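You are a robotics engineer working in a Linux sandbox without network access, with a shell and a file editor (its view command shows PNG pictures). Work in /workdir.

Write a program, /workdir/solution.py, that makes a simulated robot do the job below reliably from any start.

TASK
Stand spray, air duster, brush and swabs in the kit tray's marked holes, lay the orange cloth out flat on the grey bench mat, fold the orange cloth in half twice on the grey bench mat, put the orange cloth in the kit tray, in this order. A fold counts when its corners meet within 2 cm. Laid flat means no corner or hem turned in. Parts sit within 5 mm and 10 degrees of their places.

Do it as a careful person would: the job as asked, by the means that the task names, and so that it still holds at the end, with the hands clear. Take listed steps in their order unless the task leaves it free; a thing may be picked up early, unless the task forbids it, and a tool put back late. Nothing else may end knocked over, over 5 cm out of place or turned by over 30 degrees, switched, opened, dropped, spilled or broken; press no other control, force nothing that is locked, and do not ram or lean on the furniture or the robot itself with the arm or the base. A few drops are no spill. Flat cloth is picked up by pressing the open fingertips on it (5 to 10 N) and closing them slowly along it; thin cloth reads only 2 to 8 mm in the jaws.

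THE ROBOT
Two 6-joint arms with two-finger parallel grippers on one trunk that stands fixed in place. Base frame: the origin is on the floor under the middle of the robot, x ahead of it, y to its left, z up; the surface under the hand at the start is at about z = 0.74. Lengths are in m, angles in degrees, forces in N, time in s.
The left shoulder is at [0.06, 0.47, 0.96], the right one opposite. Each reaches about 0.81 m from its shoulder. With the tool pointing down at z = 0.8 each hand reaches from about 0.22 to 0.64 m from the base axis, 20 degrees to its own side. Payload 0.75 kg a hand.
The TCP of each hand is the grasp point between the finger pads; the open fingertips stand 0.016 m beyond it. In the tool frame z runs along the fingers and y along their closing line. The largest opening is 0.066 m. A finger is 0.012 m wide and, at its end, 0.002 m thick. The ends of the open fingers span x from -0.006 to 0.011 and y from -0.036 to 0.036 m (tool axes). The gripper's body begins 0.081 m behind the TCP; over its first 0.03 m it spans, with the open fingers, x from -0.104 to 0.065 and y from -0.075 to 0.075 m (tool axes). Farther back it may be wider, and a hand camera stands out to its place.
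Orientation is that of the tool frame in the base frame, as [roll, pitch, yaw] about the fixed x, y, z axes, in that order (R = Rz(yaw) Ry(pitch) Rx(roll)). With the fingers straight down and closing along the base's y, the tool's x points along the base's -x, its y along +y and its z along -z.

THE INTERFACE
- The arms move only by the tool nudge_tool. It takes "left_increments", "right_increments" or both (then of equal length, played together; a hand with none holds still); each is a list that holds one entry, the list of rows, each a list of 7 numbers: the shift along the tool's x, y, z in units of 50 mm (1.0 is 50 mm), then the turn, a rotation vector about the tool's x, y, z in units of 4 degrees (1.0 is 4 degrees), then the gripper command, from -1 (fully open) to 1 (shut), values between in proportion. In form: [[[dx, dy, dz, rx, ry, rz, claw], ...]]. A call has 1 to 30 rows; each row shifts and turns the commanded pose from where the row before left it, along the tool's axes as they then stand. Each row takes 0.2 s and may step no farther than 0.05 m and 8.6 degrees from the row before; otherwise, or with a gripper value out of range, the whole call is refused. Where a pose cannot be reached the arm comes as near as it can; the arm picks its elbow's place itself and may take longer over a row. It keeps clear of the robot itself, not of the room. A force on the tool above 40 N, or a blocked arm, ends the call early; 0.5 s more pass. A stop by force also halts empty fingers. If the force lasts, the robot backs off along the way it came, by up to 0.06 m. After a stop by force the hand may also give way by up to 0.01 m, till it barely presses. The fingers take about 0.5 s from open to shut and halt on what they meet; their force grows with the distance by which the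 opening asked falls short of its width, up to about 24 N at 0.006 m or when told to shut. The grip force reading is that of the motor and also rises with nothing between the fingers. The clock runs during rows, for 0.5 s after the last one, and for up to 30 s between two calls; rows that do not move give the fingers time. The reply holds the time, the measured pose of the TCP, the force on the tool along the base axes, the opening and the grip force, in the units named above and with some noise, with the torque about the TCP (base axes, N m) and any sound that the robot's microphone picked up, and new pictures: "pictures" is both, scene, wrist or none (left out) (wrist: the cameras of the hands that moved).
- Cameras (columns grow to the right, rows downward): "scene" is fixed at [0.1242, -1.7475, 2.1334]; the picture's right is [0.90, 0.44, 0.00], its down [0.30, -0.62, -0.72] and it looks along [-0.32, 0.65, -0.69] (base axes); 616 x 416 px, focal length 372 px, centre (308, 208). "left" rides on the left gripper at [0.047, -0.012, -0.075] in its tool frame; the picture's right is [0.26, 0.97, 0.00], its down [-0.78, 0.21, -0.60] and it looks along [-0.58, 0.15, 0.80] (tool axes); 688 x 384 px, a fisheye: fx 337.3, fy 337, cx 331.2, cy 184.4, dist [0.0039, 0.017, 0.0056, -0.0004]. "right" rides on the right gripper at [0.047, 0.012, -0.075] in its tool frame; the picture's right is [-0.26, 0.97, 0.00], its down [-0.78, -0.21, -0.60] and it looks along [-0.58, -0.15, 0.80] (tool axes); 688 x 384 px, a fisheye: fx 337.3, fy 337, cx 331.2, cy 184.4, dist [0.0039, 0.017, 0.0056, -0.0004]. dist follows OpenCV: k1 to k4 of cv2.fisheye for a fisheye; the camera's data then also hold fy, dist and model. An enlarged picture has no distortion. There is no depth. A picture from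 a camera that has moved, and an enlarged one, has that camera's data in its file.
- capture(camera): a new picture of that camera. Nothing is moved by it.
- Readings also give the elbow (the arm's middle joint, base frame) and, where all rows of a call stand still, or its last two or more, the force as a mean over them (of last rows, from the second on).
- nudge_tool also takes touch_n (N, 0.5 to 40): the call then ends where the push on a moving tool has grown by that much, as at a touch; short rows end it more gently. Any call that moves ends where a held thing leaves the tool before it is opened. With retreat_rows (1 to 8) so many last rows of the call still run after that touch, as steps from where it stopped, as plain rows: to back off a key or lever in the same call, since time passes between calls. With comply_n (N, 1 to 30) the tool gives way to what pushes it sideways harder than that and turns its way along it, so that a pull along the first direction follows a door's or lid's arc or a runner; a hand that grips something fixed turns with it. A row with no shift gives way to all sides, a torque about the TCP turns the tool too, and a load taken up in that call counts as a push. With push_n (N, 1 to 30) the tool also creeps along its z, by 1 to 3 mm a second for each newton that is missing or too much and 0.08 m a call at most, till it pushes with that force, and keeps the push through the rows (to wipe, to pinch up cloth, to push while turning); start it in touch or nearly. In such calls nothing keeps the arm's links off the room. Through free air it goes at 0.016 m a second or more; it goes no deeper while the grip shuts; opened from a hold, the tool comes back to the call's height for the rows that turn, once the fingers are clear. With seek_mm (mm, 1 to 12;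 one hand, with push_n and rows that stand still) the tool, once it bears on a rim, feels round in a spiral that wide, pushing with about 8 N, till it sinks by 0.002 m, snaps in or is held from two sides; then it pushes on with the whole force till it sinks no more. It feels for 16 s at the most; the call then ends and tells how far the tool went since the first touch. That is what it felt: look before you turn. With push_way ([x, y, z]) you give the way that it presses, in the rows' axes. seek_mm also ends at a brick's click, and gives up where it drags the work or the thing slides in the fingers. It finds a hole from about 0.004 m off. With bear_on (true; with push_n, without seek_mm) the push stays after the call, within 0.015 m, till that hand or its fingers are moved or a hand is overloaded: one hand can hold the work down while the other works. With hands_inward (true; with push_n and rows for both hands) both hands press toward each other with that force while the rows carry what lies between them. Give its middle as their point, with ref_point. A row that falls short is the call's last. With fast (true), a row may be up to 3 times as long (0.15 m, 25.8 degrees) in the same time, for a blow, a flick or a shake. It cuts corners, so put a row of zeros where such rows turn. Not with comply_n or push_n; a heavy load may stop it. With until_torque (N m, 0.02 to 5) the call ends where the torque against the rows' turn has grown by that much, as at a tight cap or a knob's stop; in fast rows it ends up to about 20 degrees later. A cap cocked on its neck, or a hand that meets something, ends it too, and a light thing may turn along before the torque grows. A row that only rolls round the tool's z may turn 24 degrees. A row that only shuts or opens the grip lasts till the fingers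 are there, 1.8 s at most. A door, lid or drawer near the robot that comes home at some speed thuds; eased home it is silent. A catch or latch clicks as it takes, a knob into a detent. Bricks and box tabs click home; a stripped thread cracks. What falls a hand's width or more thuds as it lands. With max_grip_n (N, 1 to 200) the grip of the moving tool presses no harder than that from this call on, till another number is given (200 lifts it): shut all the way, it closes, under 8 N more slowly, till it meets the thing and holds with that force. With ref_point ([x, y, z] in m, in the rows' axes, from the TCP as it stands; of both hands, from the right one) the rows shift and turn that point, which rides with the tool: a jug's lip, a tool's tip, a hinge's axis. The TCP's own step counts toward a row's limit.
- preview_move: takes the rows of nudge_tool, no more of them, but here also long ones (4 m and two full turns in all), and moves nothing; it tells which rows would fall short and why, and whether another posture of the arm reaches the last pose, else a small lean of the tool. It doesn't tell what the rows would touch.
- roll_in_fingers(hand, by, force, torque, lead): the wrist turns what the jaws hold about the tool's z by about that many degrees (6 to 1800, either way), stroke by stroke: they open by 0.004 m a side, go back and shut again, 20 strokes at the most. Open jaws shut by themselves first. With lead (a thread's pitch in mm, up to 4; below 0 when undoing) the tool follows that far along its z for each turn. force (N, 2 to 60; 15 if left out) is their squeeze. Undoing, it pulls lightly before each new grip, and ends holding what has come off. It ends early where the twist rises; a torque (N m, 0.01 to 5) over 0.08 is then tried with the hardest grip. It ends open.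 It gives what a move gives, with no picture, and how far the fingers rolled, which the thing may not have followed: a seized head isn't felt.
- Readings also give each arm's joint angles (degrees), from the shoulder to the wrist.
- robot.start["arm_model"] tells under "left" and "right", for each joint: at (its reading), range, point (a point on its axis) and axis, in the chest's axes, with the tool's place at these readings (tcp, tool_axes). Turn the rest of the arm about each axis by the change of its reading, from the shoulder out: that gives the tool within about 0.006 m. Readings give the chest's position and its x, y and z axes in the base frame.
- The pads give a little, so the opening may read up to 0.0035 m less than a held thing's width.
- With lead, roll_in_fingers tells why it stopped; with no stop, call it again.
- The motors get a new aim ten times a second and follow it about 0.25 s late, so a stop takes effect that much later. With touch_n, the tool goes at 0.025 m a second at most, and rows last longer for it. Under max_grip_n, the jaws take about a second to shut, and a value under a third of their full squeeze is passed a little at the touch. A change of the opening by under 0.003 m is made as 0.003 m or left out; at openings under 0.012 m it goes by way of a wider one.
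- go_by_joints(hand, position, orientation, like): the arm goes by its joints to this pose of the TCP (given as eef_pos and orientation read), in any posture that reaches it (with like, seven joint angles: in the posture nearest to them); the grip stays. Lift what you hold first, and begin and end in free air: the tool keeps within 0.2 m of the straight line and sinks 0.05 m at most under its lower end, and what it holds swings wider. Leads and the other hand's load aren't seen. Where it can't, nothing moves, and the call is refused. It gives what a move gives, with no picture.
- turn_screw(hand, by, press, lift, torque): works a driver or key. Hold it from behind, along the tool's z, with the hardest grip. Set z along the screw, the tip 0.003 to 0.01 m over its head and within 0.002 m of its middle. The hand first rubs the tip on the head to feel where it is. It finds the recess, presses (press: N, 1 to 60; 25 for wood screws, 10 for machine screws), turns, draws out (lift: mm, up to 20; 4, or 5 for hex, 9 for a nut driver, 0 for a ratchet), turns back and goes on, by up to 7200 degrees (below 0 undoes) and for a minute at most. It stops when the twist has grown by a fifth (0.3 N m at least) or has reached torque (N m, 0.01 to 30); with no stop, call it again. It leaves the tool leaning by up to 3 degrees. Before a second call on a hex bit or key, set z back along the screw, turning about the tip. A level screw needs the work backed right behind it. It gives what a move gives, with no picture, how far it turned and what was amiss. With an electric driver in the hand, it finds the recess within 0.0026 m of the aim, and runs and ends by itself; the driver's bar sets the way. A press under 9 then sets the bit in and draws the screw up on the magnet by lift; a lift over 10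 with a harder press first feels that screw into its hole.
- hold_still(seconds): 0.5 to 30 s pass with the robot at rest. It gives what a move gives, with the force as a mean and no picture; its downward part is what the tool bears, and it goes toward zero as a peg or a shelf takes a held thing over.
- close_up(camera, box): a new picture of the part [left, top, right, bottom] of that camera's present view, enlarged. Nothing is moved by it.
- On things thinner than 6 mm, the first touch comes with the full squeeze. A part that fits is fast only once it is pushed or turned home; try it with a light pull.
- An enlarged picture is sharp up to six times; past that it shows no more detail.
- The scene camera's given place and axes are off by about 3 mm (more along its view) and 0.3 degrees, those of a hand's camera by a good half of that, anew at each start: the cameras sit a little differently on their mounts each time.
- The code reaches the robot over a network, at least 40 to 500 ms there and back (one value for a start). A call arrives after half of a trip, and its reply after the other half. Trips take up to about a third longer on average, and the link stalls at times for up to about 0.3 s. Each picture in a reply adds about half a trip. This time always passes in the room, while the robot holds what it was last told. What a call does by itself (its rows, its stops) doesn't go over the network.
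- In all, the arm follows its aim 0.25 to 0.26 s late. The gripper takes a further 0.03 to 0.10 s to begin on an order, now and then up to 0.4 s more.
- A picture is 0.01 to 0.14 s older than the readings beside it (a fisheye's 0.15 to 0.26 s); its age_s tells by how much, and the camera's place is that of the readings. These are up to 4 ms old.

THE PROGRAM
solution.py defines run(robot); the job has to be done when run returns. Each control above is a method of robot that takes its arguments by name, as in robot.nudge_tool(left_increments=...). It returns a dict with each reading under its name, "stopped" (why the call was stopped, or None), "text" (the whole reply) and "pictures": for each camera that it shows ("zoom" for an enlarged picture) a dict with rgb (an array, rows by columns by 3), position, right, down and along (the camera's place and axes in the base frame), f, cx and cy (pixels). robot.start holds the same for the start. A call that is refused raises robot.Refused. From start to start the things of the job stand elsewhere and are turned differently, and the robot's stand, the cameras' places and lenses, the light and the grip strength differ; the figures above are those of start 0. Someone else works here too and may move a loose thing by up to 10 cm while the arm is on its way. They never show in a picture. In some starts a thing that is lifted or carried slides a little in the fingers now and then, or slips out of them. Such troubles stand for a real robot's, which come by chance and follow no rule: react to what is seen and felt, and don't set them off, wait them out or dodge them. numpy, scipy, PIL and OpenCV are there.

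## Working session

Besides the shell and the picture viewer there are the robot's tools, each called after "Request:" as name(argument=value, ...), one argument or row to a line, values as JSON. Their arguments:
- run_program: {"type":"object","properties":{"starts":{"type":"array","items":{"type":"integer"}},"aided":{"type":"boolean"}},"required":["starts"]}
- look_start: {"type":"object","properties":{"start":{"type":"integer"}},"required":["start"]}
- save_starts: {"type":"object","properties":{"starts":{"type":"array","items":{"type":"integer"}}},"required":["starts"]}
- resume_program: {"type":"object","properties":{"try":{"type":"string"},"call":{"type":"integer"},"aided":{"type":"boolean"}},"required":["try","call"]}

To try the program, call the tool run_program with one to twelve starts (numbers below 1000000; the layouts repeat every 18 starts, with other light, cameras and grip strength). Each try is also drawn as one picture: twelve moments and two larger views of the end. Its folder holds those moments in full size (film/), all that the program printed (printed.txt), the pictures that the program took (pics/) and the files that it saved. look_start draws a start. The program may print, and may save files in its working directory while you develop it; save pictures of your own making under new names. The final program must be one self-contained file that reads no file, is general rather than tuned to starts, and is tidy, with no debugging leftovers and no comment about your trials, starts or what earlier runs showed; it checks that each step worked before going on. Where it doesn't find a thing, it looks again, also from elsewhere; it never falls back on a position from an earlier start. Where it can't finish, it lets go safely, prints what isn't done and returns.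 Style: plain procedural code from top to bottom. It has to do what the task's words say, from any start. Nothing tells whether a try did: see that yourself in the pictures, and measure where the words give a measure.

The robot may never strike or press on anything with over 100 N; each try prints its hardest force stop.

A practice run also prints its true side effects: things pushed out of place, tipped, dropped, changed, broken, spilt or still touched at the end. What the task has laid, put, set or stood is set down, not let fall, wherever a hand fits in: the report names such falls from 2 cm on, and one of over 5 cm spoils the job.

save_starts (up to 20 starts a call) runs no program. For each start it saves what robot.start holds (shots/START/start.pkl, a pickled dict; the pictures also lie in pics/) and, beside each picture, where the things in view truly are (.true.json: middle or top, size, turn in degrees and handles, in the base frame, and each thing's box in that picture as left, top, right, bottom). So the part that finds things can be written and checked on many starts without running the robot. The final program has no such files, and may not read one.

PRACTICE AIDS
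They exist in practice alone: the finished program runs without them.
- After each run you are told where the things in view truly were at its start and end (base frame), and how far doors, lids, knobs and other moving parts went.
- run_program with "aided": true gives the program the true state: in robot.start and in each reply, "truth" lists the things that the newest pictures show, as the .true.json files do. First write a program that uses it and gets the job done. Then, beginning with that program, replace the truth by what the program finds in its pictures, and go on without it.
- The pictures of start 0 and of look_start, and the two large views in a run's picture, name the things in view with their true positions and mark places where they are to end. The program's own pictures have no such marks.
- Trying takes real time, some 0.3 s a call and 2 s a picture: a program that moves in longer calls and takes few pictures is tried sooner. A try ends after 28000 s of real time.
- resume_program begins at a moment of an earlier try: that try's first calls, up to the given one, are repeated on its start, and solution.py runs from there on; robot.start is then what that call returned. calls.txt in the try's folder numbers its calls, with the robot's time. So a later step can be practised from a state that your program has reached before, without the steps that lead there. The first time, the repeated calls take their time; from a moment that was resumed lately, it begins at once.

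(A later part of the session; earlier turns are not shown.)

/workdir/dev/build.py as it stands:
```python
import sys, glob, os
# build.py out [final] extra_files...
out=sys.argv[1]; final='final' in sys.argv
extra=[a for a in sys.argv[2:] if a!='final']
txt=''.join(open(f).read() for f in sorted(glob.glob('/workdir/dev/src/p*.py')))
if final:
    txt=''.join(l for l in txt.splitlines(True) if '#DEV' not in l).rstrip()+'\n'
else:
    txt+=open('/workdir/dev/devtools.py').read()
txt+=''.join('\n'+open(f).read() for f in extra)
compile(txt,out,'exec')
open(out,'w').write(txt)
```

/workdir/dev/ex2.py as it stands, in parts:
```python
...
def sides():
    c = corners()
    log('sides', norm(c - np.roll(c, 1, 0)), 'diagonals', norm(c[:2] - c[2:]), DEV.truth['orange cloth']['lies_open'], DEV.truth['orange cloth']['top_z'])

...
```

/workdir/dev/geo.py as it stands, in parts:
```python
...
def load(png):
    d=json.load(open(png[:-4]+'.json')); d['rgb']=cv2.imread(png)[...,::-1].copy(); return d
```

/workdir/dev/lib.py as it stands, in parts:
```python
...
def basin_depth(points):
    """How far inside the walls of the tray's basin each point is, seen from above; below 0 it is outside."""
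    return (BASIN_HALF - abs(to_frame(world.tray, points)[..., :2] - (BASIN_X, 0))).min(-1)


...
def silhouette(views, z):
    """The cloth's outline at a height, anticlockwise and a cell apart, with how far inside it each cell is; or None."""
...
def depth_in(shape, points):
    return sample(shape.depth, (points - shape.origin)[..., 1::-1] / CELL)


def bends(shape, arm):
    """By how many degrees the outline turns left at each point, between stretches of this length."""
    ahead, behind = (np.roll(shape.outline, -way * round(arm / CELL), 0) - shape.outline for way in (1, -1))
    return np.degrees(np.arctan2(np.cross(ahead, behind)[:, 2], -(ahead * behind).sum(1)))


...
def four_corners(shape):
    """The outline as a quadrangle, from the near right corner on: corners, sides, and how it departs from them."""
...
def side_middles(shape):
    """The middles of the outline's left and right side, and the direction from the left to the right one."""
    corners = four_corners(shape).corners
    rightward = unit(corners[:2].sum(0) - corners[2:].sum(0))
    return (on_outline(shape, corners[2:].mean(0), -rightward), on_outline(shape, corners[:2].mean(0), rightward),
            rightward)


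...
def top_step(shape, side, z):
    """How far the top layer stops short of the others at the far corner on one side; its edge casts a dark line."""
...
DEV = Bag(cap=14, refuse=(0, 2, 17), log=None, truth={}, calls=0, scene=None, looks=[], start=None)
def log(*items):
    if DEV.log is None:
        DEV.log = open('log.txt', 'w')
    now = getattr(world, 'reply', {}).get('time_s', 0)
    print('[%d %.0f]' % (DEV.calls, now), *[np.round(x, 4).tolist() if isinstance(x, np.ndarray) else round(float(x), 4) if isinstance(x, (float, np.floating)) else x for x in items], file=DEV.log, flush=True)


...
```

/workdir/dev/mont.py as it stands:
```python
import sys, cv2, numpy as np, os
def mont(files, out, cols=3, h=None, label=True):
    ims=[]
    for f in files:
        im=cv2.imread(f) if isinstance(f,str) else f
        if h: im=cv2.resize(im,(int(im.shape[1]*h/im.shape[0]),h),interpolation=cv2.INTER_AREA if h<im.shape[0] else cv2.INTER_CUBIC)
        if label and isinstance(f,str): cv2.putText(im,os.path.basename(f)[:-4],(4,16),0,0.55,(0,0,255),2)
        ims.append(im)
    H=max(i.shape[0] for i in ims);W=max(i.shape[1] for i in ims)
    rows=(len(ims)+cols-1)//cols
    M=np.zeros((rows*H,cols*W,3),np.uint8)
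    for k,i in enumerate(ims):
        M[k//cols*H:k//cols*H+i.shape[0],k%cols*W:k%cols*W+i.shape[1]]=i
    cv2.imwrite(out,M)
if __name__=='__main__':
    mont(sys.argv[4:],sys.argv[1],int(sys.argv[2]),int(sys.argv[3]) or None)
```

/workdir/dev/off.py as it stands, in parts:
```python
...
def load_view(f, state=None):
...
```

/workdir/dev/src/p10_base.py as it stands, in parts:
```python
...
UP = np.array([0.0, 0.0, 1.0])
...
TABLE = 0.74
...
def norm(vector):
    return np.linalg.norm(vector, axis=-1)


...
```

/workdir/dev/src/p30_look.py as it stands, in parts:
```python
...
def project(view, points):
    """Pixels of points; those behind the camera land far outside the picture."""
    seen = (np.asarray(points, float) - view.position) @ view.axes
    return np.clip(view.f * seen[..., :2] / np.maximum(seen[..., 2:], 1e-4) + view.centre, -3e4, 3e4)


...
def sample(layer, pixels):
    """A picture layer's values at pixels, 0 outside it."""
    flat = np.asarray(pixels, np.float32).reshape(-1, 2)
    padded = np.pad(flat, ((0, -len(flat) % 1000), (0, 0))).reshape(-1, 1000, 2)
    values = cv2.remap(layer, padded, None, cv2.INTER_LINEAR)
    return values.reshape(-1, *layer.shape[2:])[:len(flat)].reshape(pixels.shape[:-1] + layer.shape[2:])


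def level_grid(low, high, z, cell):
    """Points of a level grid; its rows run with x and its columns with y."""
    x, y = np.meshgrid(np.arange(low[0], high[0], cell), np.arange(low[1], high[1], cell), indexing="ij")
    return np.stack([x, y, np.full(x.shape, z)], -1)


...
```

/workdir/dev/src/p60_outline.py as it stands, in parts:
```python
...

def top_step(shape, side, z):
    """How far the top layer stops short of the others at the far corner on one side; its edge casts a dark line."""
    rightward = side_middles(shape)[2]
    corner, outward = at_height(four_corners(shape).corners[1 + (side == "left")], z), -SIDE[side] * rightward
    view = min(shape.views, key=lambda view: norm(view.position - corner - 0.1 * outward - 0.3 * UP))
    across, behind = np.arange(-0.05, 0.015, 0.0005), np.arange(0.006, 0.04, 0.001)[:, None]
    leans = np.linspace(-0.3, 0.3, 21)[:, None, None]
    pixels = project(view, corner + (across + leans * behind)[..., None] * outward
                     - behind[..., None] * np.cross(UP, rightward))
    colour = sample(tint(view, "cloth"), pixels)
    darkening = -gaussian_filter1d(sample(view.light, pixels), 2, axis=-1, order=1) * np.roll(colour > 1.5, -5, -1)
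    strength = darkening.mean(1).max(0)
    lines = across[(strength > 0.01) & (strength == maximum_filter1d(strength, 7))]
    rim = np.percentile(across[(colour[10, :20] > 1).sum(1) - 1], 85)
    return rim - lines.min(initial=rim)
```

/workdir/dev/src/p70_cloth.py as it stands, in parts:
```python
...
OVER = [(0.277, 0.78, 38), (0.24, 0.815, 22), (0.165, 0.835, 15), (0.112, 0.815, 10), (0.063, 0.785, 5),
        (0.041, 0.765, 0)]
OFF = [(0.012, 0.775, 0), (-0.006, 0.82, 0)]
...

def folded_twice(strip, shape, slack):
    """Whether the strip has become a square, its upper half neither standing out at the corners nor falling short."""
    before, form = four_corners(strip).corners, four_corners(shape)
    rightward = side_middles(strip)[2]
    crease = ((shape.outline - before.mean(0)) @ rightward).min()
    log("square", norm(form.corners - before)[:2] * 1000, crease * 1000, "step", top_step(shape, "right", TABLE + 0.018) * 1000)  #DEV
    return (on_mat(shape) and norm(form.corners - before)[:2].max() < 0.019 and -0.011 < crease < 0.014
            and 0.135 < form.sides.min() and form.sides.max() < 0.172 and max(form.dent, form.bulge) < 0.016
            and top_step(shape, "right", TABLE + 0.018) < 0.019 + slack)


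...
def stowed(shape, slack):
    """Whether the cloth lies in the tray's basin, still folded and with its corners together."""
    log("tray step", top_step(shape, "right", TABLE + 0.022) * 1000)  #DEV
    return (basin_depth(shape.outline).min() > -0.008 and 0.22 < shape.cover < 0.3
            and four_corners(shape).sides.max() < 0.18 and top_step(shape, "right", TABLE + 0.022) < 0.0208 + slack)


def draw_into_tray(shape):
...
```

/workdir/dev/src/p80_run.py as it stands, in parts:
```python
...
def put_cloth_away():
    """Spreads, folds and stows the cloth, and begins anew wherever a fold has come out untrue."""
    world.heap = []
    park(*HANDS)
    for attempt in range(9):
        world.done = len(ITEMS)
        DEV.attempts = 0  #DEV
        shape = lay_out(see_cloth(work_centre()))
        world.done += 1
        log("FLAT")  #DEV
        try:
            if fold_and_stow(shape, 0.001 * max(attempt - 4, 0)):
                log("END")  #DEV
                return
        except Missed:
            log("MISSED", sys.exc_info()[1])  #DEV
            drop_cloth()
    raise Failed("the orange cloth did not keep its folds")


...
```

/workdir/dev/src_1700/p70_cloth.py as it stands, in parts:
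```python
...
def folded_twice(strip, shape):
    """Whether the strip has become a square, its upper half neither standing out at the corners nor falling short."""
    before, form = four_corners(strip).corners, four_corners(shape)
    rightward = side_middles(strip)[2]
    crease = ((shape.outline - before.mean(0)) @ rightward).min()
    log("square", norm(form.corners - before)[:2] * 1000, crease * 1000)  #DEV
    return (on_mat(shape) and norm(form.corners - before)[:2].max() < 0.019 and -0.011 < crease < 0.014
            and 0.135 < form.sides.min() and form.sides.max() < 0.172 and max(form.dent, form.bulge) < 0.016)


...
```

View /workdir/pics/m.png

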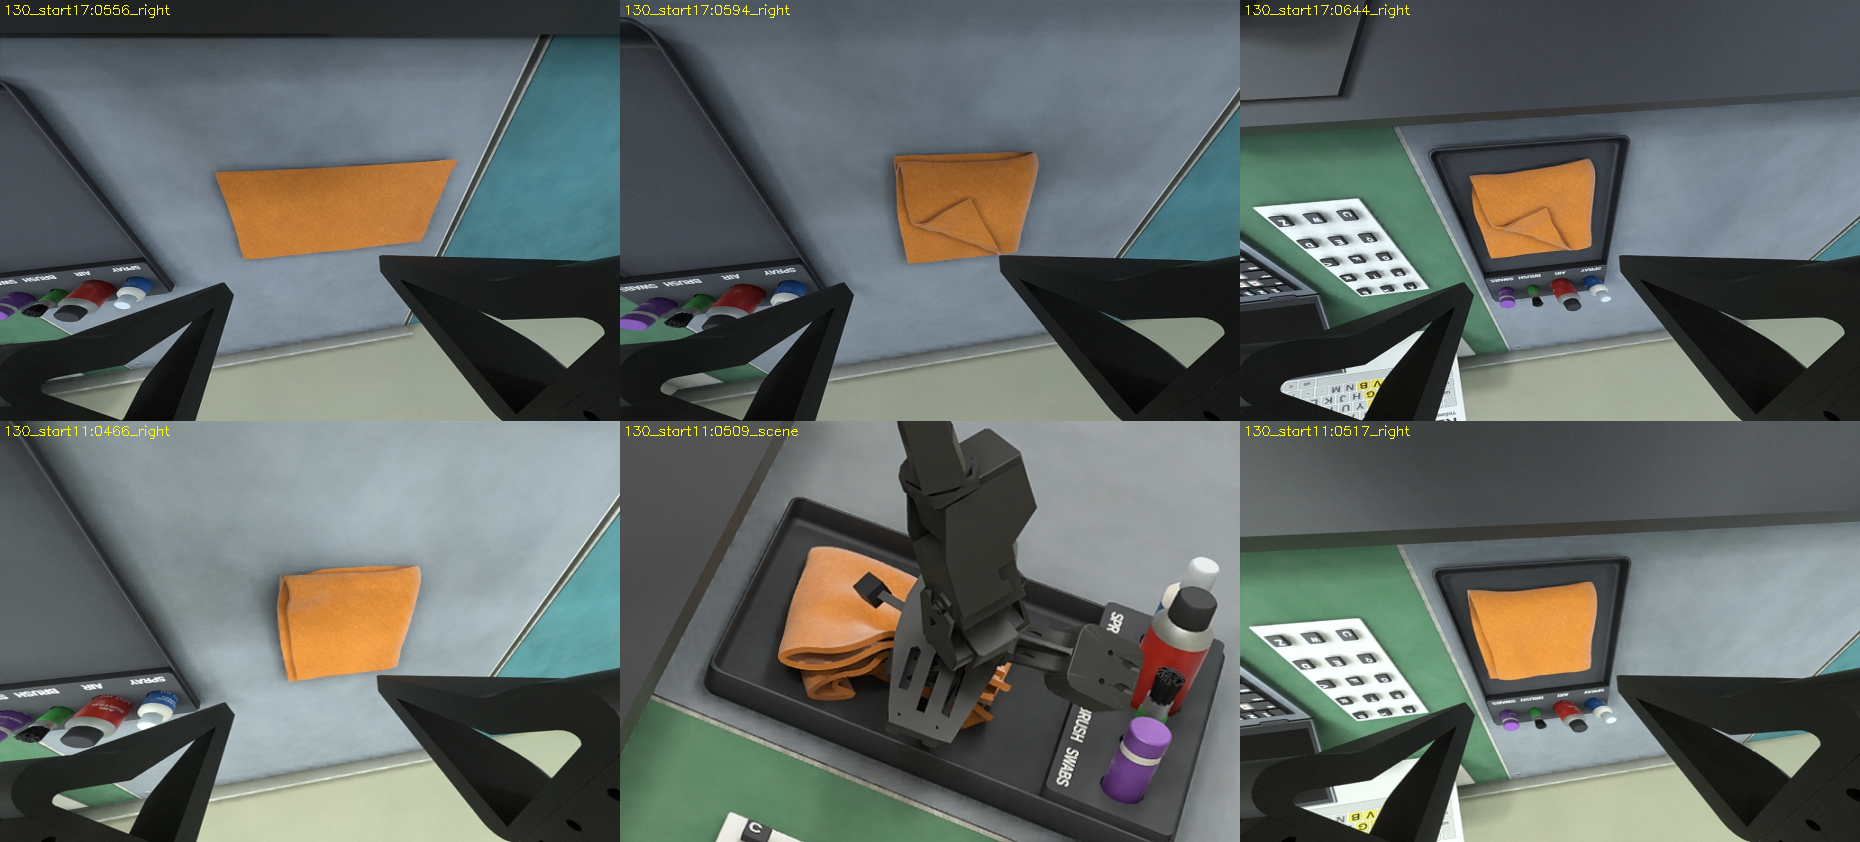

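```bash
cd /workdir; for r in runs/128_* runs/129_* runs/130_*; do python3 - "$r" <<'EOF'
import sys,re
L=open(sys.argv[1]+'/log.txt').read().split('\n')
def f(l):
    m=re.search(r'x \[(.*?)\] y \[(.*?)\] z \[(.*?)\] SPREAD (\d+)',l); return 'x[%-12s] y[%-14s] z[%-12s] %s'%m.groups()
for i,l in enumerate(L):
    if 'down cloth' in l:
        j=max(k for k in range(i) if 'PAT mat' in L[k]); s=max(k for k in range(i) if 'PAT scooped' in L[k])
        e=min(k for k in range(i,len(L)) if 'PAT end' in L[k])
        print(sys.argv[1][5:].ljust(12),'mat',f(L[j]).split(' z')[0],'| scoop z',f(L[s]).split(' z')[1],'| down',f(L[i-1]),'| open',f(L[i+1]).split('] ',1)[1],'| end',f(L[e]))
EOF
done
```

```text
128_start1   mat x[-4, 0, 4, 1 ] y[3, -9, 0, 6   ] | scoop z [3, 22, 31, 50] 32 | down x[-13, 0, 10, 3] y[-16, -14, 4, 27] z[21, 51, 55, 68] 46 | open y[-3, -12, 4, 12] z[9, 37, 45, 50] 25 | end x[-1, -3, 3, 1] y[5, -12, -1, 8 ] z[7, 8, 26, 29] 20
128_start10  mat x[2, -6, 5, -1] y[7, -8, -2, 4  ] | scoop z [3, 23, 35, 54] 33 | down x[-10, -3, 12, 2] y[-13, -17, -3, 32] z[19, 44, 57, 71] 49 | open y[-3, -10, -1, 15] z[8, 36, 44, 54] 25 | end x[1, 0, 2, -3 ] y[4, -9, -3, 7  ] z[7, 10, 25, 30] 16
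128_start11  mat x[0, -2, 4, -2] y[1, -6, -4, 8  ] | scoop z [8, 28, 32, 46] 22 | down x[1, 2, 5, -9 ] y[-19, -3, 2, 19] z[27, 57, 61, 68] 39 | open y[-5, -5, -5, 14] z[12, 43, 50, 57] 19 | end x[5, -4, -1, -1] y[6, -9, -7, 9  ] z[8, 11, 17, 26] 18
128_start13  mat x[-6, 0, 5, 2 ] y[-8, -3, -1, 13] | scoop z [22, 25, 34, 46] 28 | down x[1, 1, 5, -6 ] y[-12, -7, 0, 18] z[41, 49, 58, 64] 30 | open y[-1, -7, -4, 13] z[30, 37, 46, 55] 20 | end x[-3, -3, 2, 3] y[-2, -6, -7, 15] z[12, 17, 26, 36] 22
128_start14  mat x[-4, -4, 8, 0] y[0, -7, 4, 4   ] | scoop z [12, 41, 43, 48] 23 | down x[-10, 1, 9, 1] y[-18, -3, 9, 13] z[35, 63, 65, 68] 32 | open y[-12, -3, 3, 11] z[24, 56, 58, 57] 24 | end x[0, -5, 4, 1 ] y[6, -10, -3, 8 ] z[7, 17, 23, 26] 18
128_start4   mat x[5, 3, 2, -10] y[5, -9, -1, 5  ] | scoop z [8, 25, 39, 48] 25 | down x[-2, 5, 5, -9] y[-17, -9, 9, 16] z[20, 53, 61, 64] 33 | open y[-3, -10, -3, 17] z[13, 36, 48, 60] 27 | end x[5, 3, -1, -7] y[6, -8, -5, 8  ] z[7, 8, 18, 27] 19
128_start6   mat x[3, 0, 0, -3 ] y[9, -6, -2, 0  ] | scoop z [3, 32, 37, 45] 11 | down x[-9, 7, 7, -4] y[-19, 3, 6, 10 ] z[19, 62, 67, 72] 30 | open y[2, -4, 0, 2   ] z[12, 48, 52, 59] 9 | end x[1, 3, 1, -5 ] y[14, -6, -5, -2] z[7, 22, 28, 32] 20
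128_start8   mat x[6, 1, 1, -8 ] y[8, -7, -2, 0  ] | scoop z [3, 10, 22, 44] 20 | down x[-9, 7, 6, -5] y[-14, -5, 0, 19] z[13, 49, 53, 71] 33 | open y[1, -14, 0, 12 ] z[7, 24, 33, 52] 26 | end x[-2, -1, 5, -1] y[4, -12, 1, 6  ] z[7, 10, 17, 35] 18
129_start11  mat x[-1, -1, -1, 3] y[5, -6, -10, 12] | scoop z [8, 16, 28, 26] 19 | down x[-10, 1, 5, 5] y[-12, -9, 2, 18] z[19, 41, 61, 52] 33 | open y[3, -9, -6, 13 ] z[10, 17, 34, 31] 27 | end x[0, -1, 0, 2 ] y[6, -7, -10, 12] z[8, 11, 21, 25] 22
129_start12  mat x[-5, -3, 2, 5] y[1, -12, -9, 21] | scoop z [5, 26, 35, 31] 31 | down x[-10, 0, 5, 6] y[-10, -9, -1, 20] z[26, 52, 61, 43] 33 | open y[-3, -11, -6, 21] z[13, 36, 41, 31] 32 | end x[-5, -4, 3, 5] y[0, -15, -10, 24] z[7, 9, 19, 30] 40
129_start13  mat x[-2, -3, 6, 0] y[4, -7, -1, 5  ] | scoop z [3, 18, 26, 44] 27 | down x[-14, -2, 8, 7] y[-14, -12, -1, 27] z[14, 45, 50, 66] 46 | open y[-1, -10, -2, 13] z[7, 29, 37, 49] 25 | end x[-2, -3, 3, 1] y[5, -9, -4, 7  ] z[7, 9, 18, 29] 16
129_start15  mat x[-5, 1, 3, 0 ] y[3, -7, -4, 7  ] | scoop z [8, 20, 27, 34] 18 | down x[-9, 2, 5, 1 ] y[-8, -11, -1, 19] z[27, 44, 58, 63] 30 | open y[-3, -6, -3, 12] z[18, 22, 34, 39] 25 | end x[-15, 0, 8, 8] y[-3, -6, -4, 12] z[11, 15, 30, 36] 27
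129_start3   mat x[3, -8, 3, 2 ] y[5, -4, -5, 5  ] | scoop z [8, 28, 32, 41] 12 | down x[-8, -3, 8, 3] y[-16, -3, 0, 19] z[23, 53, 58, 63] 35 | open y[-3, -3, -3, 9 ] z[12, 41, 44, 45] 13 | end x[3, -7, 3, 2 ] y[5, -8, -5, 8  ] z[7, 13, 17, 23] 18
129_start5   mat x[-3, 0, 6, -2] y[3, -11, 2, 5  ] | scoop z [5, 14, 25, 32] 20 | down x[-10, -5, 8, 7] y[-9, -18, 2, 25] z[23, 39, 45, 63] 45 | open y[0, -14, 6, 9  ] z[11, 23, 37, 45] 25 | end x[-4, 0, 5, 0 ] y[4, -11, 1, 6  ] z[7, 7, 23, 26] 17
129_start7   mat x[2, -4, 4, -1] y[6, -10, -1, 5 ] | scoop z [4, 28, 31, 48] 25 | down x[-9, 2, 8, 0 ] y[-12, -9, -1, 22] z[23, 56, 59, 72] 35 | open y[-2, -7, -1, 9 ] z[12, 45, 47, 58] 16 | end x[1, -4, 5, -1] y[7, -10, -3, 6 ] z[7, 9, 20, 28] 18
129_start9   mat x[-4, 0, 3, 0 ] y[11, -4, -5, -2] | scoop z [5, 15, 22, 43] 17 | down x[-6, -8, 5, 10] y[-1, -13, -6, 20] z[23, 37, 48, 68] 36 | open y[6, -9, -3, 7  ] z[11, 24, 31, 43] 20 | end x[-6, -2, 5, 4] y[7, -8, -3, 5  ] z[7, 7, 13, 24] 15
130_start0   mat x[1, 0, 6, -8 ] y[9, -5, -1, -2 ] | scoop z [4, 22, 28, 52] 18 | down x[-3, 0, 10, -6] y[-9, -11, 4, 17] z[16, 45, 56, 73] 28 | open y[3, -7, -6, 11 ] z[7, 37, 44, 67] 19 | end x[2, 1, 4, -8 ] y[13, -6, -6, -2] z[7, 8, 16, 31] 19
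130_start0   mat x[1, -1, 2, -3] y[8, -3, -8, 2  ] | scoop z [7, 14, 33, 54] 28 | down x[-5, -1, 7, 0] y[-12, -9, -4, 26] z[18, 37, 55, 66] 38 | open y[4, -7, -7, 9  ] z[8, 18, 39, 46] 22 | end x[0, -4, 2, 1 ] y[7, -4, -9, 5  ] z[7, 9, 15, 27] 16
130_start11  mat x[-4, -2, 5, 0] y[3, -4, -5, 6  ] | scoop z [3, 28, 34, 37] 13 | down x[1, -3, 4, -2] y[-1, -8, -1, 9 ] z[26, 51, 57, 58] 17 | open y[22, -12, -10, 1] z[24, 43, 47, 52] 34 | end x[3, -4, 1, 1 ] y[22, -13, -11, 3] z[14, 9, 15, 25] 35
130_start12  mat x[-3, -1, 3, 0] y[10, -3, -11, 3] | scoop z [6, 14, 29, 53] 32 | down x[-8, -4, 7, 5] y[-5, -11, -10, 26] z[26, 39, 53, 72] 37 | open y[4, -7, -9, 12 ] z[13, 24, 35, 46] 24 | end x[-7, -4, 6, 4] y[6, -5, -8, 7  ] z[7, 10, 20, 29] 19
130_start16  mat x[-2, -2, 3, 1] y[-1, -6, -2, 10] | scoop z [12, 23, 27, 42] 25 | down x[-8, 3, 5, 1 ] y[-17, -7, 0, 25] z[26, 50, 60, 64] 41 | open y[-1, -8, -4, 13] z[12, 31, 37, 41] 21 | end x[-3, -1, 2, 2] y[3, -10, -6, 12] z[7, 12, 17, 24] 22
130_start16  mat x[1, 1, 2, -3 ] y[0, -6, -1, 8  ] | scoop z [7, 25, 37, 51] 26 | down x[-4, 5, 6, -7] y[-22, -12, 11, 22] z[26, 51, 68, 72] 44 | open y[-6, -8, -1, 14] z[8, 40, 50, 53] 22 | end x[2, 0, -1, 0 ] y[6, -9, -7, 10 ] z[7, 13, 25, 30] 19
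130_start17  mat x[-1, -2, 3, -1] y[8, -4, -5, 1  ] | scoop z [3, 16, 24, 48] 24 | down x[-17, 1, 8, 7] y[-14, -6, -4, 24] z[17, 43, 54, 66] 44 | open y[1, -1, -7, 8  ] z[12, 34, 41, 49] 22 | end x[-3, -4, 4, 4] y[7, -4, -8, 5  ] z[7, 11, 18, 32] 17
130_start17  mat x[20, 27, 31, -77] y[-15, -21, -23, 58] | scoop z [6, 24, 33, 24] 121 | down x[12, 29, 27, -67] y[-28, -16, 0, 45] z[28, 49, 71, 43] 113 | open y[-22, -23, -23, 68] z[10, 32, 39, 41] 132 | end x[19, 23, 28, -69] y[-17, -25, -24, 66] z[7, 12, 18, 41] 133
130_start2   mat x[2, 2, -1, -4] y[6, -5, -6, 5  ] | scoop z [4, 21, 51, 57] 34 | down x[-8, 8, 5, -4] y[-23, -10, 9, 24] z[24, 51, 72, 71] 47 | open y[-4, -10, 1, 13] z[9, 31, 50, 47] 24 | end x[-2, 0, 2, -1] y[3, -9, -5, 11 ] z[7, 10, 26, 27] 19
130_start2   mat x[-4, 2, 2, 0 ] y[-3, -6, -2, 11] | scoop z [16, 28, 43, 57] 32 | down x[2, 7, 3, -12] y[-18, -11, 6, 22] z[36, 55, 70, 74] 42 | open y[-5, -7, -2, 13] z[15, 39, 51, 55] 20 | end x[-2, 0, 1, 1 ] y[3, -9, -5, 12 ] z[7, 15, 20, 29] 21
```

```bash
cd /workdir/dev; cat t_top_data.py; cat t_top.py; cat off.py
```

```text
from off import *
import sys
# collect (view, silhouette, true corners) for squares on the mat and in the tray
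out=[]
for run in sorted(sum([glob.glob('/workdir/runs/'+p) for p in sys.argv[1:]],[])):
    run=os.path.basename(run); F=hand_looks(run); T=[pickle.load(open(f,'rb'))['tag'] for f in F]
    items=[('mat',[F[i],F[i+1]]) for i in range(len(F)-1) if T[i]=='layers3' and T[i+1]=='layers3' and 'left' in F[i]]
    if F and 'right' in F[-1] and 'END' in open('/workdir/runs/%s/log.txt'%run).read(): items.append(('tray',[F[-1]]))
    for kind,fs in items:
        if hasattr(DEV,'gauge'): del DEV.gauge
        try:
            V=[load_view(f) for f in fs]
            c=mine(DEV.truth['orange cloth']['own_corners'])
        except Exception as e:
            print(run,e); continue
        out.append((run,kind,fs,c))
pickle.dump(out,open('top_data.pkl','wb')); print(len(out))
from off import *
import sys
for run,kind,fs,c in pickle.load(open('top_data.pkl','rb')):
    V=[load_view(f) for f in fs]
    shape=silhouette(V,TABLE+(0.012 if kind=='mat' else 0.016)); right=side_middles(shape)[2]
    r=top_step(shape,"right",TABLE+(0.018 if kind=='mat' else 0.022))
    top=c[c[:,2].argmax()]
    print('%s %s %.1f/%.1f'%(run,kind,r*1000,((c@right).max()-top@right)*1000),end='; ')
for run in ['129_start15','129_start7','128_start13']:
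    F=hand_looks(run); T=[pickle.load(open(f,'rb'))['tag'] for f in F]
    for i in [i for i in range(len(F)-1) if T[i]=='layers2' and T[i+1]=='layers2' and 'left' in F[i]]:
        shape=silhouette([load_view(F[i]),load_view(F[i+1])],TABLE+.008); t=time.time(); print(round(lead(shape)*1000,1),end=' ')
print(time.time()-t)
import os, sys, glob, pickle
os.system('cd /workdir && python3 dev/build.py dev/lib.py')
sys.path.insert(0, '/workdir/dev')
from lib import *
import lib
from mont import mont
DEV.offline = True
def raw(f):
    d = pickle.load(open(f, 'rb')); d['picture']['rgb'] = cv2.imdecode(d['png'], 1)[..., ::-1].copy(); return d
def load_view(f, state=None):
    d = raw(f)
    st = d['state']
    if state is not None: st = dict(st, error=state[0], mat=state[1], tray=state[2])
    if st.get('cast') is None: st.pop('cast', 0)
    for k, v in st.items(): setattr(world, k, v)
    world.reply = d['reply']; DEV.truth = d['truth']
    v = make_view(d['camera'], d['picture']); v.name = os.path.basename(f)[:-4]; v.raw = d['picture']['rgb']; v.tag = d['tag']
    return v
def hand_looks(run):
    return [f for f in sorted(glob.glob('/workdir/runs/%s/looks/*.pkl' % run)) if 'scene' not in f]
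def survey_views(run):
    st = pickle.load(open('/workdir/runs/%s/cal.pkl' % run, 'rb'))
    V = [load_view(f, st) for f in hand_looks(run)[:14]]
    world.cast = {hand: np.median([mat_colour(view) for view in V if view.hand == hand], 0) for hand in HANDS}
    return V
def bgr(v): return np.ascontiguousarray(v.raw[..., ::-1])
def dots(im, v, P, col=(0, 0, 255), r=1):
    for u in project(v, np.asarray(P).reshape(-1, 3)):
        if abs(u).max() < 5000: cv2.circle(im, (int(round(u[0] * 16)), int(round(u[1] * 16))), int(r * 16), col, -1, cv2.LINE_AA, 4)
TRUE = {'spray': 'screen spray bottle', 'air duster': 'air duster can', 'brush': 'keyboard brush', 'swabs': 'swab tube'}
```

```bash
cd /workdir/dev; python3 - <<'EOF'
s=open('t_top_data.py').read()
s=s.replace("""    if F and 'right' in F[-1] and 'END' in open('/workdir/runs/%s/log.txt'%run).read(): items.append(('tray',[F[-1]]))
""","""    A=sorted(glob.glob('/workdir/runs/%s/looks/*.pkl'%run))
    items+=[('tray',[A[i-1]]) for i in range(1,len(A)) if 'scene' in A[i] and 'right' in A[i-1] and pickle.load(open(A[i],'rb'))['tag']=='end']
""")
open('t_top_data.py','w').write(s)
EOF
python3 t_top_data.py "121_*" "128_*" "129_*" "130_*"
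cat > t_cre.py <<'EOF'
from off import *
import sys
ims=[]
for run,kind,fs,c in pickle.load(open('top_data.pkl','rb')):
    V=[load_view(f) for f in fs]
    z=TABLE+(0.018 if kind=='mat' else 0.022)
    shape=silhouette(V,TABLE+(0.012 if kind=='mat' else 0.016)); right=side_middles(shape)[2]
    r=top_step(shape,"right",z)
    top=c[c[:,2].argmax()]
    view=V[-1]
    g=level_grid(shape.middle[:2]-0.1,shape.middle[:2]+0.1,z,0.001)
    light=sample(view.light,project(view,g)).astype(np.float32)
    dark=cv2.morphologyEx(cv2.GaussianBlur(light,(0,0),1.2),cv2.MORPH_BLACKHAT,np.ones((9,9)))
    inner=depth_in(shape,g)>0.04
    form=four_corners(shape)
    print('%-12s %-4s step %5.1f/%5.1f  spread %3d  dark p99 %.3f p97 %.3f  sides'%(run,kind,r*1000,((c@right).max()-top@right)*1000,norm(c[:,None,:2]-c[:,:2]).max()*1000,np.percentile(dark[inner],99),np.percentile(dark[inner],97)),(form.sides*1000).round(),form.bends.round())
EOF
python3 t_cre.py | sort -k2,2 -s; grep -n "light" src/p30_look.py | head
```

```text
81
121_start0   mat  step  24.0/ 22.9  spread  23  dark p99 0.022 p97 0.019  sides [152. 168. 154. 151.] [35. 79. 67. 66.]
121_start3   mat  step  20.5/ 17.0  spread  17  dark p99 0.019 p97 0.017  sides [163. 158. 159. 144.] [55. 71. 74. 58.]
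121_start3   mat  step  16.0/ 13.0  spread  13  dark p99 0.019 p97 0.016  sides [161. 159. 155. 150.] [77. 66. 57. 61.]
121_start7   mat  step  18.5/ 15.0  spread  15  dark p99 0.024 p97 0.021  sides [162. 160. 161. 143.] [68. 70. 67. 61.]
121_start7   mat  step  17.0/ 13.0  spread  15  dark p99 0.025 p97 0.021  sides [162. 157. 159. 144.] [71. 73. 60. 59.]
121_start9   mat  step  17.0/ 14.6  spread  17  dark p99 0.024 p97 0.020  sides [167. 157. 154. 147.] [79. 78. 58. 57.]
121_start9   mat  step  16.5/ 15.0  spread  15  dark p99 0.024 p97 0.020  sides [165. 160. 156. 145.] [63. 78. 67. 63.]
128_start1   mat  step  16.5/ 14.0  spread  14  dark p99 0.024 p97 0.019  sides [164. 152. 156. 148.] [73. 46. 62. 73.]
128_start4   mat  step  17.0/ 12.9  spread  19  dark p99 0.020 p97 0.017  sides [155. 163. 152. 147.] [66. 71. 66. 58.]
128_start6   mat  step   9.0/  5.8  spread  16  dark p99 0.025 p97 0.021  sides [151. 159. 157. 152.] [71. 70. 67. 70.]
128_start8   mat  step   9.5/  6.1  spread  16  dark p99 0.024 p97 0.020  sides [152. 162. 156. 152.] [76. 70. 66. 67.]
129_start3   mat  step  12.5/ 10.0  spread  14  dark p99 0.020 p97 0.017  sides [156. 161. 154. 151.] [86. 73. 67. 71.]
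129_start5   mat  step  17.5/ 15.9  spread  16  dark p99 0.021 p97 0.017  sides [154. 159. 154. 147.] [72. 44. 60. 68.]
129_start7   mat  step  18.5/ 15.1  spread  17  dark p99 0.023 p97 0.020  sides [157. 155. 152. 152.] [62. 55. 60. 73.]
129_start9   mat  step  30.0/ 28.9  spread  31  dark p99 0.023 p97 0.020  sides [159. 161. 159. 153.] [86. 53. 62. 67.]
129_start9   mat  step   6.0/  2.9  spread  17  dark p99 0.022 p97 0.019  sides [155. 159. 156. 148.] [69. 74. 64. 62.]
130_start0   mat  step  11.5/ 12.0  spread  25  dark p99 0.023 p97 0.020  sides [149. 166. 151. 155.] [66. 57. 58. 55.]
130_start0   mat  step   4.5/  2.7  spread  14  dark p99 0.024 p97 0.020  sides [159. 149. 155. 148.] [75. 62. 45. 60.]
130_start0   mat  step  11.5/  8.0  spread  20  dark p99 0.022 p97 0.019  sides [152. 160. 152. 159.] [79. 38. 52. 59.]
130_start0   mat  step  15.0/  9.9  spread  16  dark p99 0.022 p97 0.018  sides [157. 160. 158. 150.] [59. 67. 66. 70.]
130_start2   mat  step  15.0/ 10.8  spread  13  dark p99 0.025 p97 0.021  sides [159. 161. 155. 149.] [76. 66. 66. 71.]
130_start2   mat  step  17.5/ 16.9  spread  17  dark p99 0.027 p97 0.023  sides [157. 158. 150. 151.] [79. 74. 60. 71.]
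121_start0   tray step  26.0/ 24.1  spread  25  dark p99 0.022 p97 0.019  sides [153. 172. 156. 152.] [63. 80. 66. 51.]
121_start3   tray step  19.0/ 18.0  spread  18  dark p99 0.023 p97 0.018  sides [149. 164. 152. 144.] [74. 80. 60. 55.]
121_start7   tray step  19.5/ 15.7  spread  28  dark p99 0.024 p97 0.019  sides [135. 165. 161. 159.] [80. 58. 60. 59.]
121_start9   tray step  22.5/ 22.0  spread  22  dark p99 0.022 p97 0.018  sides [154. 164. 156. 153.] [70. 80. 67. 51.]
128_start1   tray step  19.5/ 19.8  spread  20  dark p99 0.025 p97 0.021  sides [147. 157. 159. 149.] [73. 52. 66. 60.]
128_start4   tray step  20.0/ 16.1  spread  19  dark p99 0.024 p97 0.020  sides [156. 167. 157. 142.] [68. 61. 71. 56.]
128_start6   tray step   2.5/  4.5  spread  20  dark p99 0.025 p97 0.022  sides [158. 158. 158. 150.] [77. 75. 67. 50.]
128_start8   tray step  17.0/ 18.0  spread  18  dark p99 0.018 p97 0.016  sides [138. 167. 160. 154.] [78. 68. 63. 60.]
129_start3   tray step  15.5/ 15.5  spread  18  dark p99 0.017 p97 0.015  sides [152. 162. 155. 152.] [71. 67. 59. 61.]
129_start5   tray step  17.5/ 17.0  spread  17  dark p99 0.019 p97 0.016  sides [147. 165. 158. 152.] [68. 42. 66. 55.]
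129_start7   tray step  14.1/ 15.8  spread  18  dark p99 0.021 p97 0.019  sides [145. 160. 157. 154.] [66. 62. 57. 61.]
129_start9   tray step  10.5/ 12.5  spread  15  dark p99 0.022 p97 0.018  sides [148. 161. 159. 158.] [73. 50. 66. 63.]
130_start0   tray step  18.5/  4.4  spread  19  dark p99 0.023 p97 0.019  sides [137. 163. 154. 153.] [66. 69. 53. 51.]
130_start0   tray step  17.0/ 14.0  spread  16  dark p99 0.022 p97 0.019  sides [155. 167. 153. 155.] [73. 66. 60. 55.]
130_start2   tray step  19.5/ 19.0  spread  19  dark p99 0.025 p97 0.021  sides [159. 165. 154. 151.] [77. 73. 68. 58.]
130_start2   tray step  20.0/ 21.0  spread  21  dark p99 0.025 p97 0.021  sides [156. 167. 155. 151.] [79. 62. 58. 59.]
121_start11  mat  step  29.0/ 28.4  spread  36  dark p99 0.026 p97 0.021  sides [161. 163. 155. 143.] [73. 61. 70. 58.]
121_start11  mat  step  20.0/ 15.0  spread  17  dark p99 0.025 p97 0.020  sides [163. 158. 155. 147.] [77. 73. 67. 58.]
121_start12  mat  step  24.5/ 24.1  spread  24  dark p99 0.028 p97 0.024  sides [160. 170. 157. 148.] [79. 88. 59. 58.]
121_start15  mat  step  22.5/ 20.0  spread  20  dark p99 0.024 p97 0.019  sides [161. 160. 155. 146.] [67. 77. 66. 59.]
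121_start16  mat  step  42.5/ 41.3  spread  42  dark p99 0.026 p97 0.022  sides [155. 174. 154. 152.] [85. 66. 59. 54.]
121_start16  mat  step  18.5/ 16.0  spread  15  dark p99 0.027 p97 0.023  sides [161. 161. 154. 149.] [80. 70. 66. 59.]
121_start16  mat  step  22.5/ 18.0  spread  18  dark p99 0.027 p97 0.022  sides [160. 163. 154. 147.] [77. 74. 59. 60.]
128_start10  mat  step  15.0/ 12.1  spread  16  dark p99 0.025 p97 0.020  sides [160. 156. 154. 152.] [85. 74. 67. 60.]
128_start11  mat  step  14.5/ 25.9  spread  34  dark p99 0.026 p97 0.022  sides [161. 138. 160. 153.] [78. 73. 59. 71.]
128_start11  mat  step  17.0/ 14.0  spread  14  dark p99 0.024 p97 0.020  sides [155. 157. 151. 151.] [62. 59. 63. 55.]
128_start13  mat  step  32.2/ 40.6  spread  46  dark p99 0.028 p97 0.022  sides [169. 152. 157. 150.] [78. 76. 55. 66.]
128_start13  mat  step  20.5/ 19.9  spread  22  dark p99 0.025 p97 0.021  sides [155. 154. 151. 151.] [61. 68. 66. 60.]
128_start13  mat  step  24.0/ 21.1  spread  22  dark p99 0.025 p97 0.021  sides [164. 154. 150. 150.] [78. 65. 67. 57.]
128_start14  mat  step  14.0/ 11.1  spread  17  dark p99 0.021 p97 0.017  sides [157. 146. 153. 153.] [45. 73. 59. 73.]
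129_start11  mat  step  24.0/ 22.2  spread  22  dark p99 0.024 p97 0.020  sides [159. 167. 157. 148.] [64. 80. 61. 70.]
129_start12  mat  step  34.5/ 33.1  spread  33  dark p99 0.028 p97 0.024  sides [162. 169. 153. 149.] [70. 71. 64. 59.]
129_start13  mat  step  13.5/ 12.0  spread  12  dark p99 0.026 p97 0.022  sides [163. 155. 156. 148.] [73. 70. 63. 72.]
129_start15  mat  step  17.0/ 14.0  spread  14  dark p99 0.021 p97 0.019  sides [155. 159. 156. 152.] [81. 63. 68. 67.]
130_start11  mat  step  14.5/ 11.1  spread  12  dark p99 0.024 p97 0.020  sides [155. 163. 151. 145.] [74. 80. 67. 59.]
130_start12  mat  step  15.5/ 14.0  spread  21  dark p99 0.030 p97 0.025  sides [157. 163. 162. 149.] [61. 78. 60. 67.]
130_start16  mat  step  32.1/ 30.3  spread  30  dark p99 0.028 p97 0.022  sides [162. 169. 154. 150.] [77. 71. 60. 55.]
130_start16  mat  step  18.5/ 16.0  spread  16  dark p99 0.028 p97 0.023  sides [157. 158. 152. 150.] [73. 66. 60. 66.]
130_start16  mat  step  16.0/ 13.9  spread  14  dark p99 0.028 p97 0.024  sides [160. 157. 151. 148.] [76. 70. 69. 52.]
130_start17  mat  step  11.5/  5.9  spread  13  dark p99 0.027 p97 0.023  sides [162. 157. 158. 142.] [52. 66. 62. 69.]
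130_start17  mat  step   0.0/ 78.0  spread 134  dark p99 0.225 p97 0.168  sides [162. 163. 154. 146.] [80. 73. 57. 64.]
121_start11  tray step  23.0/ 20.2  spread  31  dark p99 0.026 p97 0.023  sides [157. 165. 157. 147.] [73. 73. 66. 58.]
121_start12  tray step  24.5/ 24.8  spread  25  dark p99 0.028 p97 0.024  sides [146. 167. 160. 153.] [78. 77. 66. 51.]
121_start15  tray step  21.5/ 21.0  spread  21  dark p99 0.022 p97 0.019  sides [155. 168. 154. 145.] [73. 79. 59. 59.]
121_start16  tray step  22.5/ 21.0  spread  20  dark p99 0.026 p97 0.022  sides [150. 167. 158. 151.] [80. 78. 73. 61.]
128_start10  tray step  16.5/ 16.2  spread  16  dark p99 0.024 p97 0.021  sides [159. 159. 159. 150.] [80. 66. 67. 52.]
128_start11  tray step  20.5/ 18.0  spread  18  dark p99 0.023 p97 0.019  sides [147. 171. 157. 139.] [70. 70. 71. 64.]
128_start13  tray step  21.5/ 22.0  spread  22  dark p99 0.024 p97 0.021  sides [159. 165. 158. 144.] [75. 80. 69. 62.]
128_start14  tray step  18.0/ 17.3  spread  18  dark p99 0.022 p97 0.019  sides [151. 161. 153. 148.] [73. 59. 67. 57.]
129_start11  tray step  23.0/ 21.9  spread  22  dark p99 0.025 p97 0.020  sides [148. 170. 155. 150.] [73. 73. 67. 61.]
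129_start12  tray step  35.0/ 37.8  spread  40  dark p99 0.027 p97 0.023  sides [145. 173. 157. 154.] [66. 66. 61. 59.]
129_start13  tray step  15.0/ 15.8  spread  16  dark p99 0.025 p97 0.022  sides [153. 162. 156. 151.] [81. 55. 64. 63.]
129_start15  tray step  15.0/ 17.1  spread  27  dark p99 0.023 p97 0.019  sides [155. 154. 160. 149.] [66. 67. 62. 59.]
130_start11  tray step  15.0/ 16.1  spread  35  dark p99 0.022 p97 0.019  sides [153. 163. 153. 149.] [79. 69. 66. 63.]
130_start12  tray step  14.5/ 15.1  spread  19  dark p99 0.028 p97 0.024  sides [149. 168. 160. 154.] [66. 69. 59. 61.]
130_start16  tray step  21.5/ 21.9  spread  22  dark p99 0.030 p97 0.025  sides [154. 162. 157. 152.] [77. 53. 63. 59.]
130_start16  tray step  19.0/ 19.0  spread  19  dark p99 0.023 p97 0.019  sides [151. 165. 155. 144.] [80. 73. 67. 57.]
130_start17  tray step  14.5/ 13.0  spread  17  dark p99 0.027 p97 0.023  sides [149. 163. 160. 154.] [70. 58. 70. 67.]
130_start17  tray step   2.0/ 95.2  spread 133  dark p99 0.242 p97 0.187  sides [151. 164. 158. 144.] [71. 73. 65. 61.]
22:    view.grey, view.light = view.rgb.mean(2), logs.mean(2)
68:    """Brightness, blueness and greenness of the mat: the commonest light, dull colour on the bench."""
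195:        good, pixels = peaks(sign * slope(sample(view.light, grid).mean(2), 1.2), grid, 0.045)
```

```bash
cd /workdir; for r in 129_start15 128_start13 129_start7; do echo == $r; grep -A8 -B3 "down cloth" runs/$r/log.txt | grep PAT | cut -c1-190; done
```

```text
== 129_start15
[730 1323] PAT steer K [430, -219, 845] x [-8, 1, 5, 2] y [-9, -12, 0, 20] z [86, 99, 115, 120] SPREAD 32 0.19 0.862 tips [[318, 302, 1017], [375, -191, 822]]
[732 1325] PAT steer K [432, -242, 818] x [-6, 2, 5, 0] y [-8, -10, 0, 19] z [59, 74, 88, 93] SPREAD 29 0.21 0.836 tips [[318, 302, 1017], [377, -215, 795]]
[734 1328] PAT steer K [434, -243, 788] x [-9, 2, 5, 1] y [-8, -11, -1, 19] z [27, 44, 58, 63] SPREAD 30 0.22 0.806 tips [[318, 302, 1017], [380, -216, 765]]
[736 1330] PAT opened K [429, -261, 768] x [-13, 2, 6, 6] y [-3, -6, -3, 12] z [18, 22, 34, 39] SPREAD 25 0.24 0.802 tips [[318, 302, 1017], [381, -214, 765]]
[738 1333] PAT steer K [433, -260, 767] x [-13, -1, 7, 6] y [-2, -7, -3, 12] z [13, 18, 36, 42] SPREAD 23 0.25 0.794 tips [[318, 302, 1017], [397, -236, 769]]
[741 1336] PAT steer K [432, -262, 763] x [-15, 0, 8, 8] y [-3, -6, -4, 12] z [11, 15, 30, 36] SPREAD 27 0.25 0.789 tips [[318, 302, 1018], [423, -266, 795]]
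[741 1336] PAT off K [432, -262, 763] x [-15, 0, 8, 8] y [-3, -6, -4, 12] z [11, 15, 30, 36] SPREAD 27 0.25 0.789 tips [[318, 302, 1018], [423, -266, 795]]
[744 1339] PAT end K [432, -262, 763] x [-15, 0, 8, 8] y [-3, -6, -4, 12] z [11, 15, 30, 36] SPREAD 27 0.25 0.789 tips [[318, 302, 1018], [323, -234, 1028]]
== 128_start13
[851 1356] PAT steer K [386, -321, 848] x [-1, 0, 6, -5] y [-13, -9, 0, 21] z [96, 103, 114, 119] SPREAD 34 0.2 0.859 tips [[319, 303, 1016], [330, -301, 820]]
[853 1358] PAT steer K [389, -347, 822] x [0, 1, 5, -5] y [-12, -9, 0, 21] z [69, 77, 88, 92] SPREAD 33 0.22 0.832 tips [[319, 303, 1016], [331, -327, 794]]
[855 1360] PAT steer K [392, -346, 793] x [1, 1, 5, -6] y [-12, -7, 0, 18] z [41, 49, 58, 64] SPREAD 30 0.23 0.804 tips [[319, 303, 1016], [336, -327, 764]]
[857 1362] PAT opened K [393, -365, 782] x [0, -3, 3, -1] y [-1, -7, -4, 13] z [30, 37, 46, 55] SPREAD 20 0.24 0.795 tips [[319, 303, 1016], [335, -325, 763]]
[859 1364] PAT steer K [390, -371, 780] x [1, -2, 2, -2] y [0, -7, -6, 14] z [28, 34, 45, 53] SPREAD 20 0.25 0.793 tips [[319, 303, 1016], [352, -348, 772]]
[862 1368] PAT steer K [388, -380, 762] x [-3, -3, 2, 3] y [-2, -6, -7, 15] z [11, 17, 26, 36] SPREAD 22 0.26 0.78 tips [[319, 303, 1016], [376, -377, 795]]
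[862 1368] PAT off K [388, -380, 762] x [-3, -3, 2, 3] y [-2, -6, -7, 15] z [11, 17, 26, 36] SPREAD 22 0.26 0.78 tips [[319, 303, 1016], [376, -377, 795]]
[865 1370] PAT end K [388, -380, 763] x [-3, -3, 2, 3] y [-2, -6, -7, 15] z [12, 17, 26, 36] SPREAD 22 0.26 0.779 tips [[319, 303, 1017], [274, -340, 1033]]
== 129_start7
[446 686] PAT steer K [471, -336, 848] x [-2, -1, 6, -2] y [-7, -11, 0, 19] z [83, 111, 115, 125] SPREAD 30 0.19 0.865 tips [[319, 300, 1019], [425, -304, 819]]
[448 688] PAT steer K [473, -361, 820] x [-2, -2, 5, -2] y [-7, -11, -2, 19] z [53, 84, 86, 99] SPREAD 29 0.21 0.839 tips [[319, 300, 1019], [427, -330, 794]]
[450 690] PAT steer K [474, -363, 792] x [-9, 2, 8, 0] y [-12, -9, -1, 22] z [23, 56, 59, 72] SPREAD 35 0.22 0.812 tips [[319, 300, 1019], [431, -330, 765]]
[452 692] PAT opened K [474, -378, 780] x [-9, 1, 7, 1] y [-2, -7, -1, 9] z [12, 45, 47, 58] SPREAD 16 0.24 0.805 tips [[319, 300, 1019], [432, -328, 765]]
[454 695] PAT steer K [477, -380, 778] x [-1, -2, 5, -2] y [3, -8, -1, 7] z [16, 40, 44, 50] SPREAD 15 0.25 0.79 tips [[319, 300, 1019], [446, -349, 766]]
[457 698] PAT steer K [475, -388, 756] x [1, -4, 5, -1] y [7, -10, -3, 6] z [7, 9, 20, 28] SPREAD 18 0.25 0.784 tips [[319, 300, 1019], [473, -379, 793]]
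[457 698] PAT off K [475, -388, 756] x [1, -4, 5, -1] y [7, -10, -3, 6] z [7, 9, 20, 28] SPREAD 18 0.25 0.784 tips [[319, 300, 1019], [473, -379, 793]]
[460 701] PAT end K [475, -388, 756] x [1, -4, 5, -1] y [7, -10, -3, 6] z [7, 9, 20, 28] SPREAD 18 0.25 0.784 tips [[319, 300, 1019], [356, -329, 1029]]
```

```bash
cd /workdir; cp -r dev/src dev/src_1905; python3 - <<'EOF'
p='dev/src/p60_outline.py'; s=open(p).read()
s=s.replace('''def top_step(shape, side, z):
''','''def view_from(shape, point):
    """Of the pictures that a silhouette was made from, the one taken nearest to a place above this point."""
    return min(shape.views, key=lambda view: norm(view.position - point - 0.3 * UP))


def smooth_on_top(shape, z):
    """Whether no hem or crease casts its dark line across the top layer, as a corner does that has turned back."""
    grid, view = level_grid(shape.middle[:2] - 0.1, shape.middle[:2] + 0.1, z, 0.001), view_from(shape, shape.middle)
    light = cv2.GaussianBlur(sample(view.light, project(view, grid)).astype(np.float32), (0, 0), 1.2)
    lines = cv2.morphologyEx(light, cv2.MORPH_BLACKHAT, np.ones((9, 9)))
    return np.percentile(lines[depth_in(shape, grid) > 0.04], 99) < 0.08


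def top_step(shape, side, z):
''')
s=s.replace('''    view = min(shape.views, key=lambda view: norm(view.position - corner - 0.1 * outward - 0.3 * UP))
''','''    view = view_from(shape, corner + 0.1 * outward)
''')
open(p,'w').write(s)
p='dev/src/p70_cloth.py'; s=open(p).read()
s=s.replace("(0.041, 0.765, 0)]","(0.042, 0.765, 0)]")
s=s.replace('''def folded_twice(strip, shape, slack):
''','''def corners_meet(shape, z, least, most):
    """Whether the top layer lies smooth and stops short by this much. If by less, the hidden lowest one does by more."""
    log("step", top_step(shape, "right", z) * 1000, smooth_on_top(shape, z))  #DEV
    return least < top_step(shape, "right", z) < most and smooth_on_top(shape, z)


def folded_twice(strip, shape, slack):
''')
s=s.replace('''    log("square", norm(form.corners - before)[:2] * 1000, crease * 1000, "step", top_step(shape, "right", TABLE + 0.018) * 1000)  #DEV
''','''    log("square", norm(form.corners - before)[:2] * 1000, crease * 1000)  #DEV
''')
s=s.replace('''            and top_step(shape, "right", TABLE + 0.018) < 0.019 + slack)
''','''            and corners_meet(shape, TABLE + 0.018, 0.005 - slack, 0.019 + slack))
''')
s=s.replace('''    log("tray step", top_step(shape, "right", TABLE + 0.022) * 1000)  #DEV
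''','')
s=s.replace('''    return (basin_depth(shape.outline).min() > -0.008 and 0.22 < shape.cover < 0.3
            and four_corners(shape).sides.max() < 0.18 and top_step(shape, "right", TABLE + 0.022) < 0.0208 + slack)
''','''    return (basin_depth(shape.outline).min() > -0.008 and 0.22 < shape.cover < 0.3
            and four_corners(shape).sides.max() < 0.18
            and corners_meet(shape, TABLE + 0.022, 0.008 - slack, 0.0198 + slack))
''')
open(p,'w').write(s)
p='dev/src/p80_run.py'; s=open(p).read()
s=s.replace("for attempt in range(9):","for attempt in range(12):").replace("0.001 * max(attempt - 4, 0)","0.0007 * max(attempt - 5, 0)")
open(p,'w').write(s)
EOF
cd dev; cat > t_cre.py <<'EOF'
from off import *
import sys
for run,kind,fs,c in pickle.load(open('top_data.pkl','rb')):
    V=[load_view(f) for f in fs]
    z=TABLE+(0.018 if kind=='mat' else 0.022)
    shape=silhouette(V,TABLE+(0.012 if kind=='mat' else 0.016))
    if not smooth_on_top(shape,z): print(run,kind,norm(c[:,None,:2]-c[:,:2]).max()*1000)
EOF
python3 t_cre.py; cat sq.sh
```

```text
130_start17 mat 134.2013412749664
130_start17 tray 133.0037593453659
for p in "$@"; do for d in /workdir/runs/$p; do echo "== $(basename $d)"; grep -h "ITEMS DONE\|FLAT\|STRIP\|lead\|square \[\|tray step\|FOLDED\|FAILED\|limit\|MISSED\|END\|PAT mat\|PAT end\|fetch" $d/log.txt | sed 's/np.float64//g; s/, / /g; s/tips .*//; s/ORDER.*//; s/upper-lower//' | uniq | awk '/FOLDED1/{skip=1} {if (/STRIP/ && skip) {skip=0; next} print}' | cut -c1-130; done; done
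```

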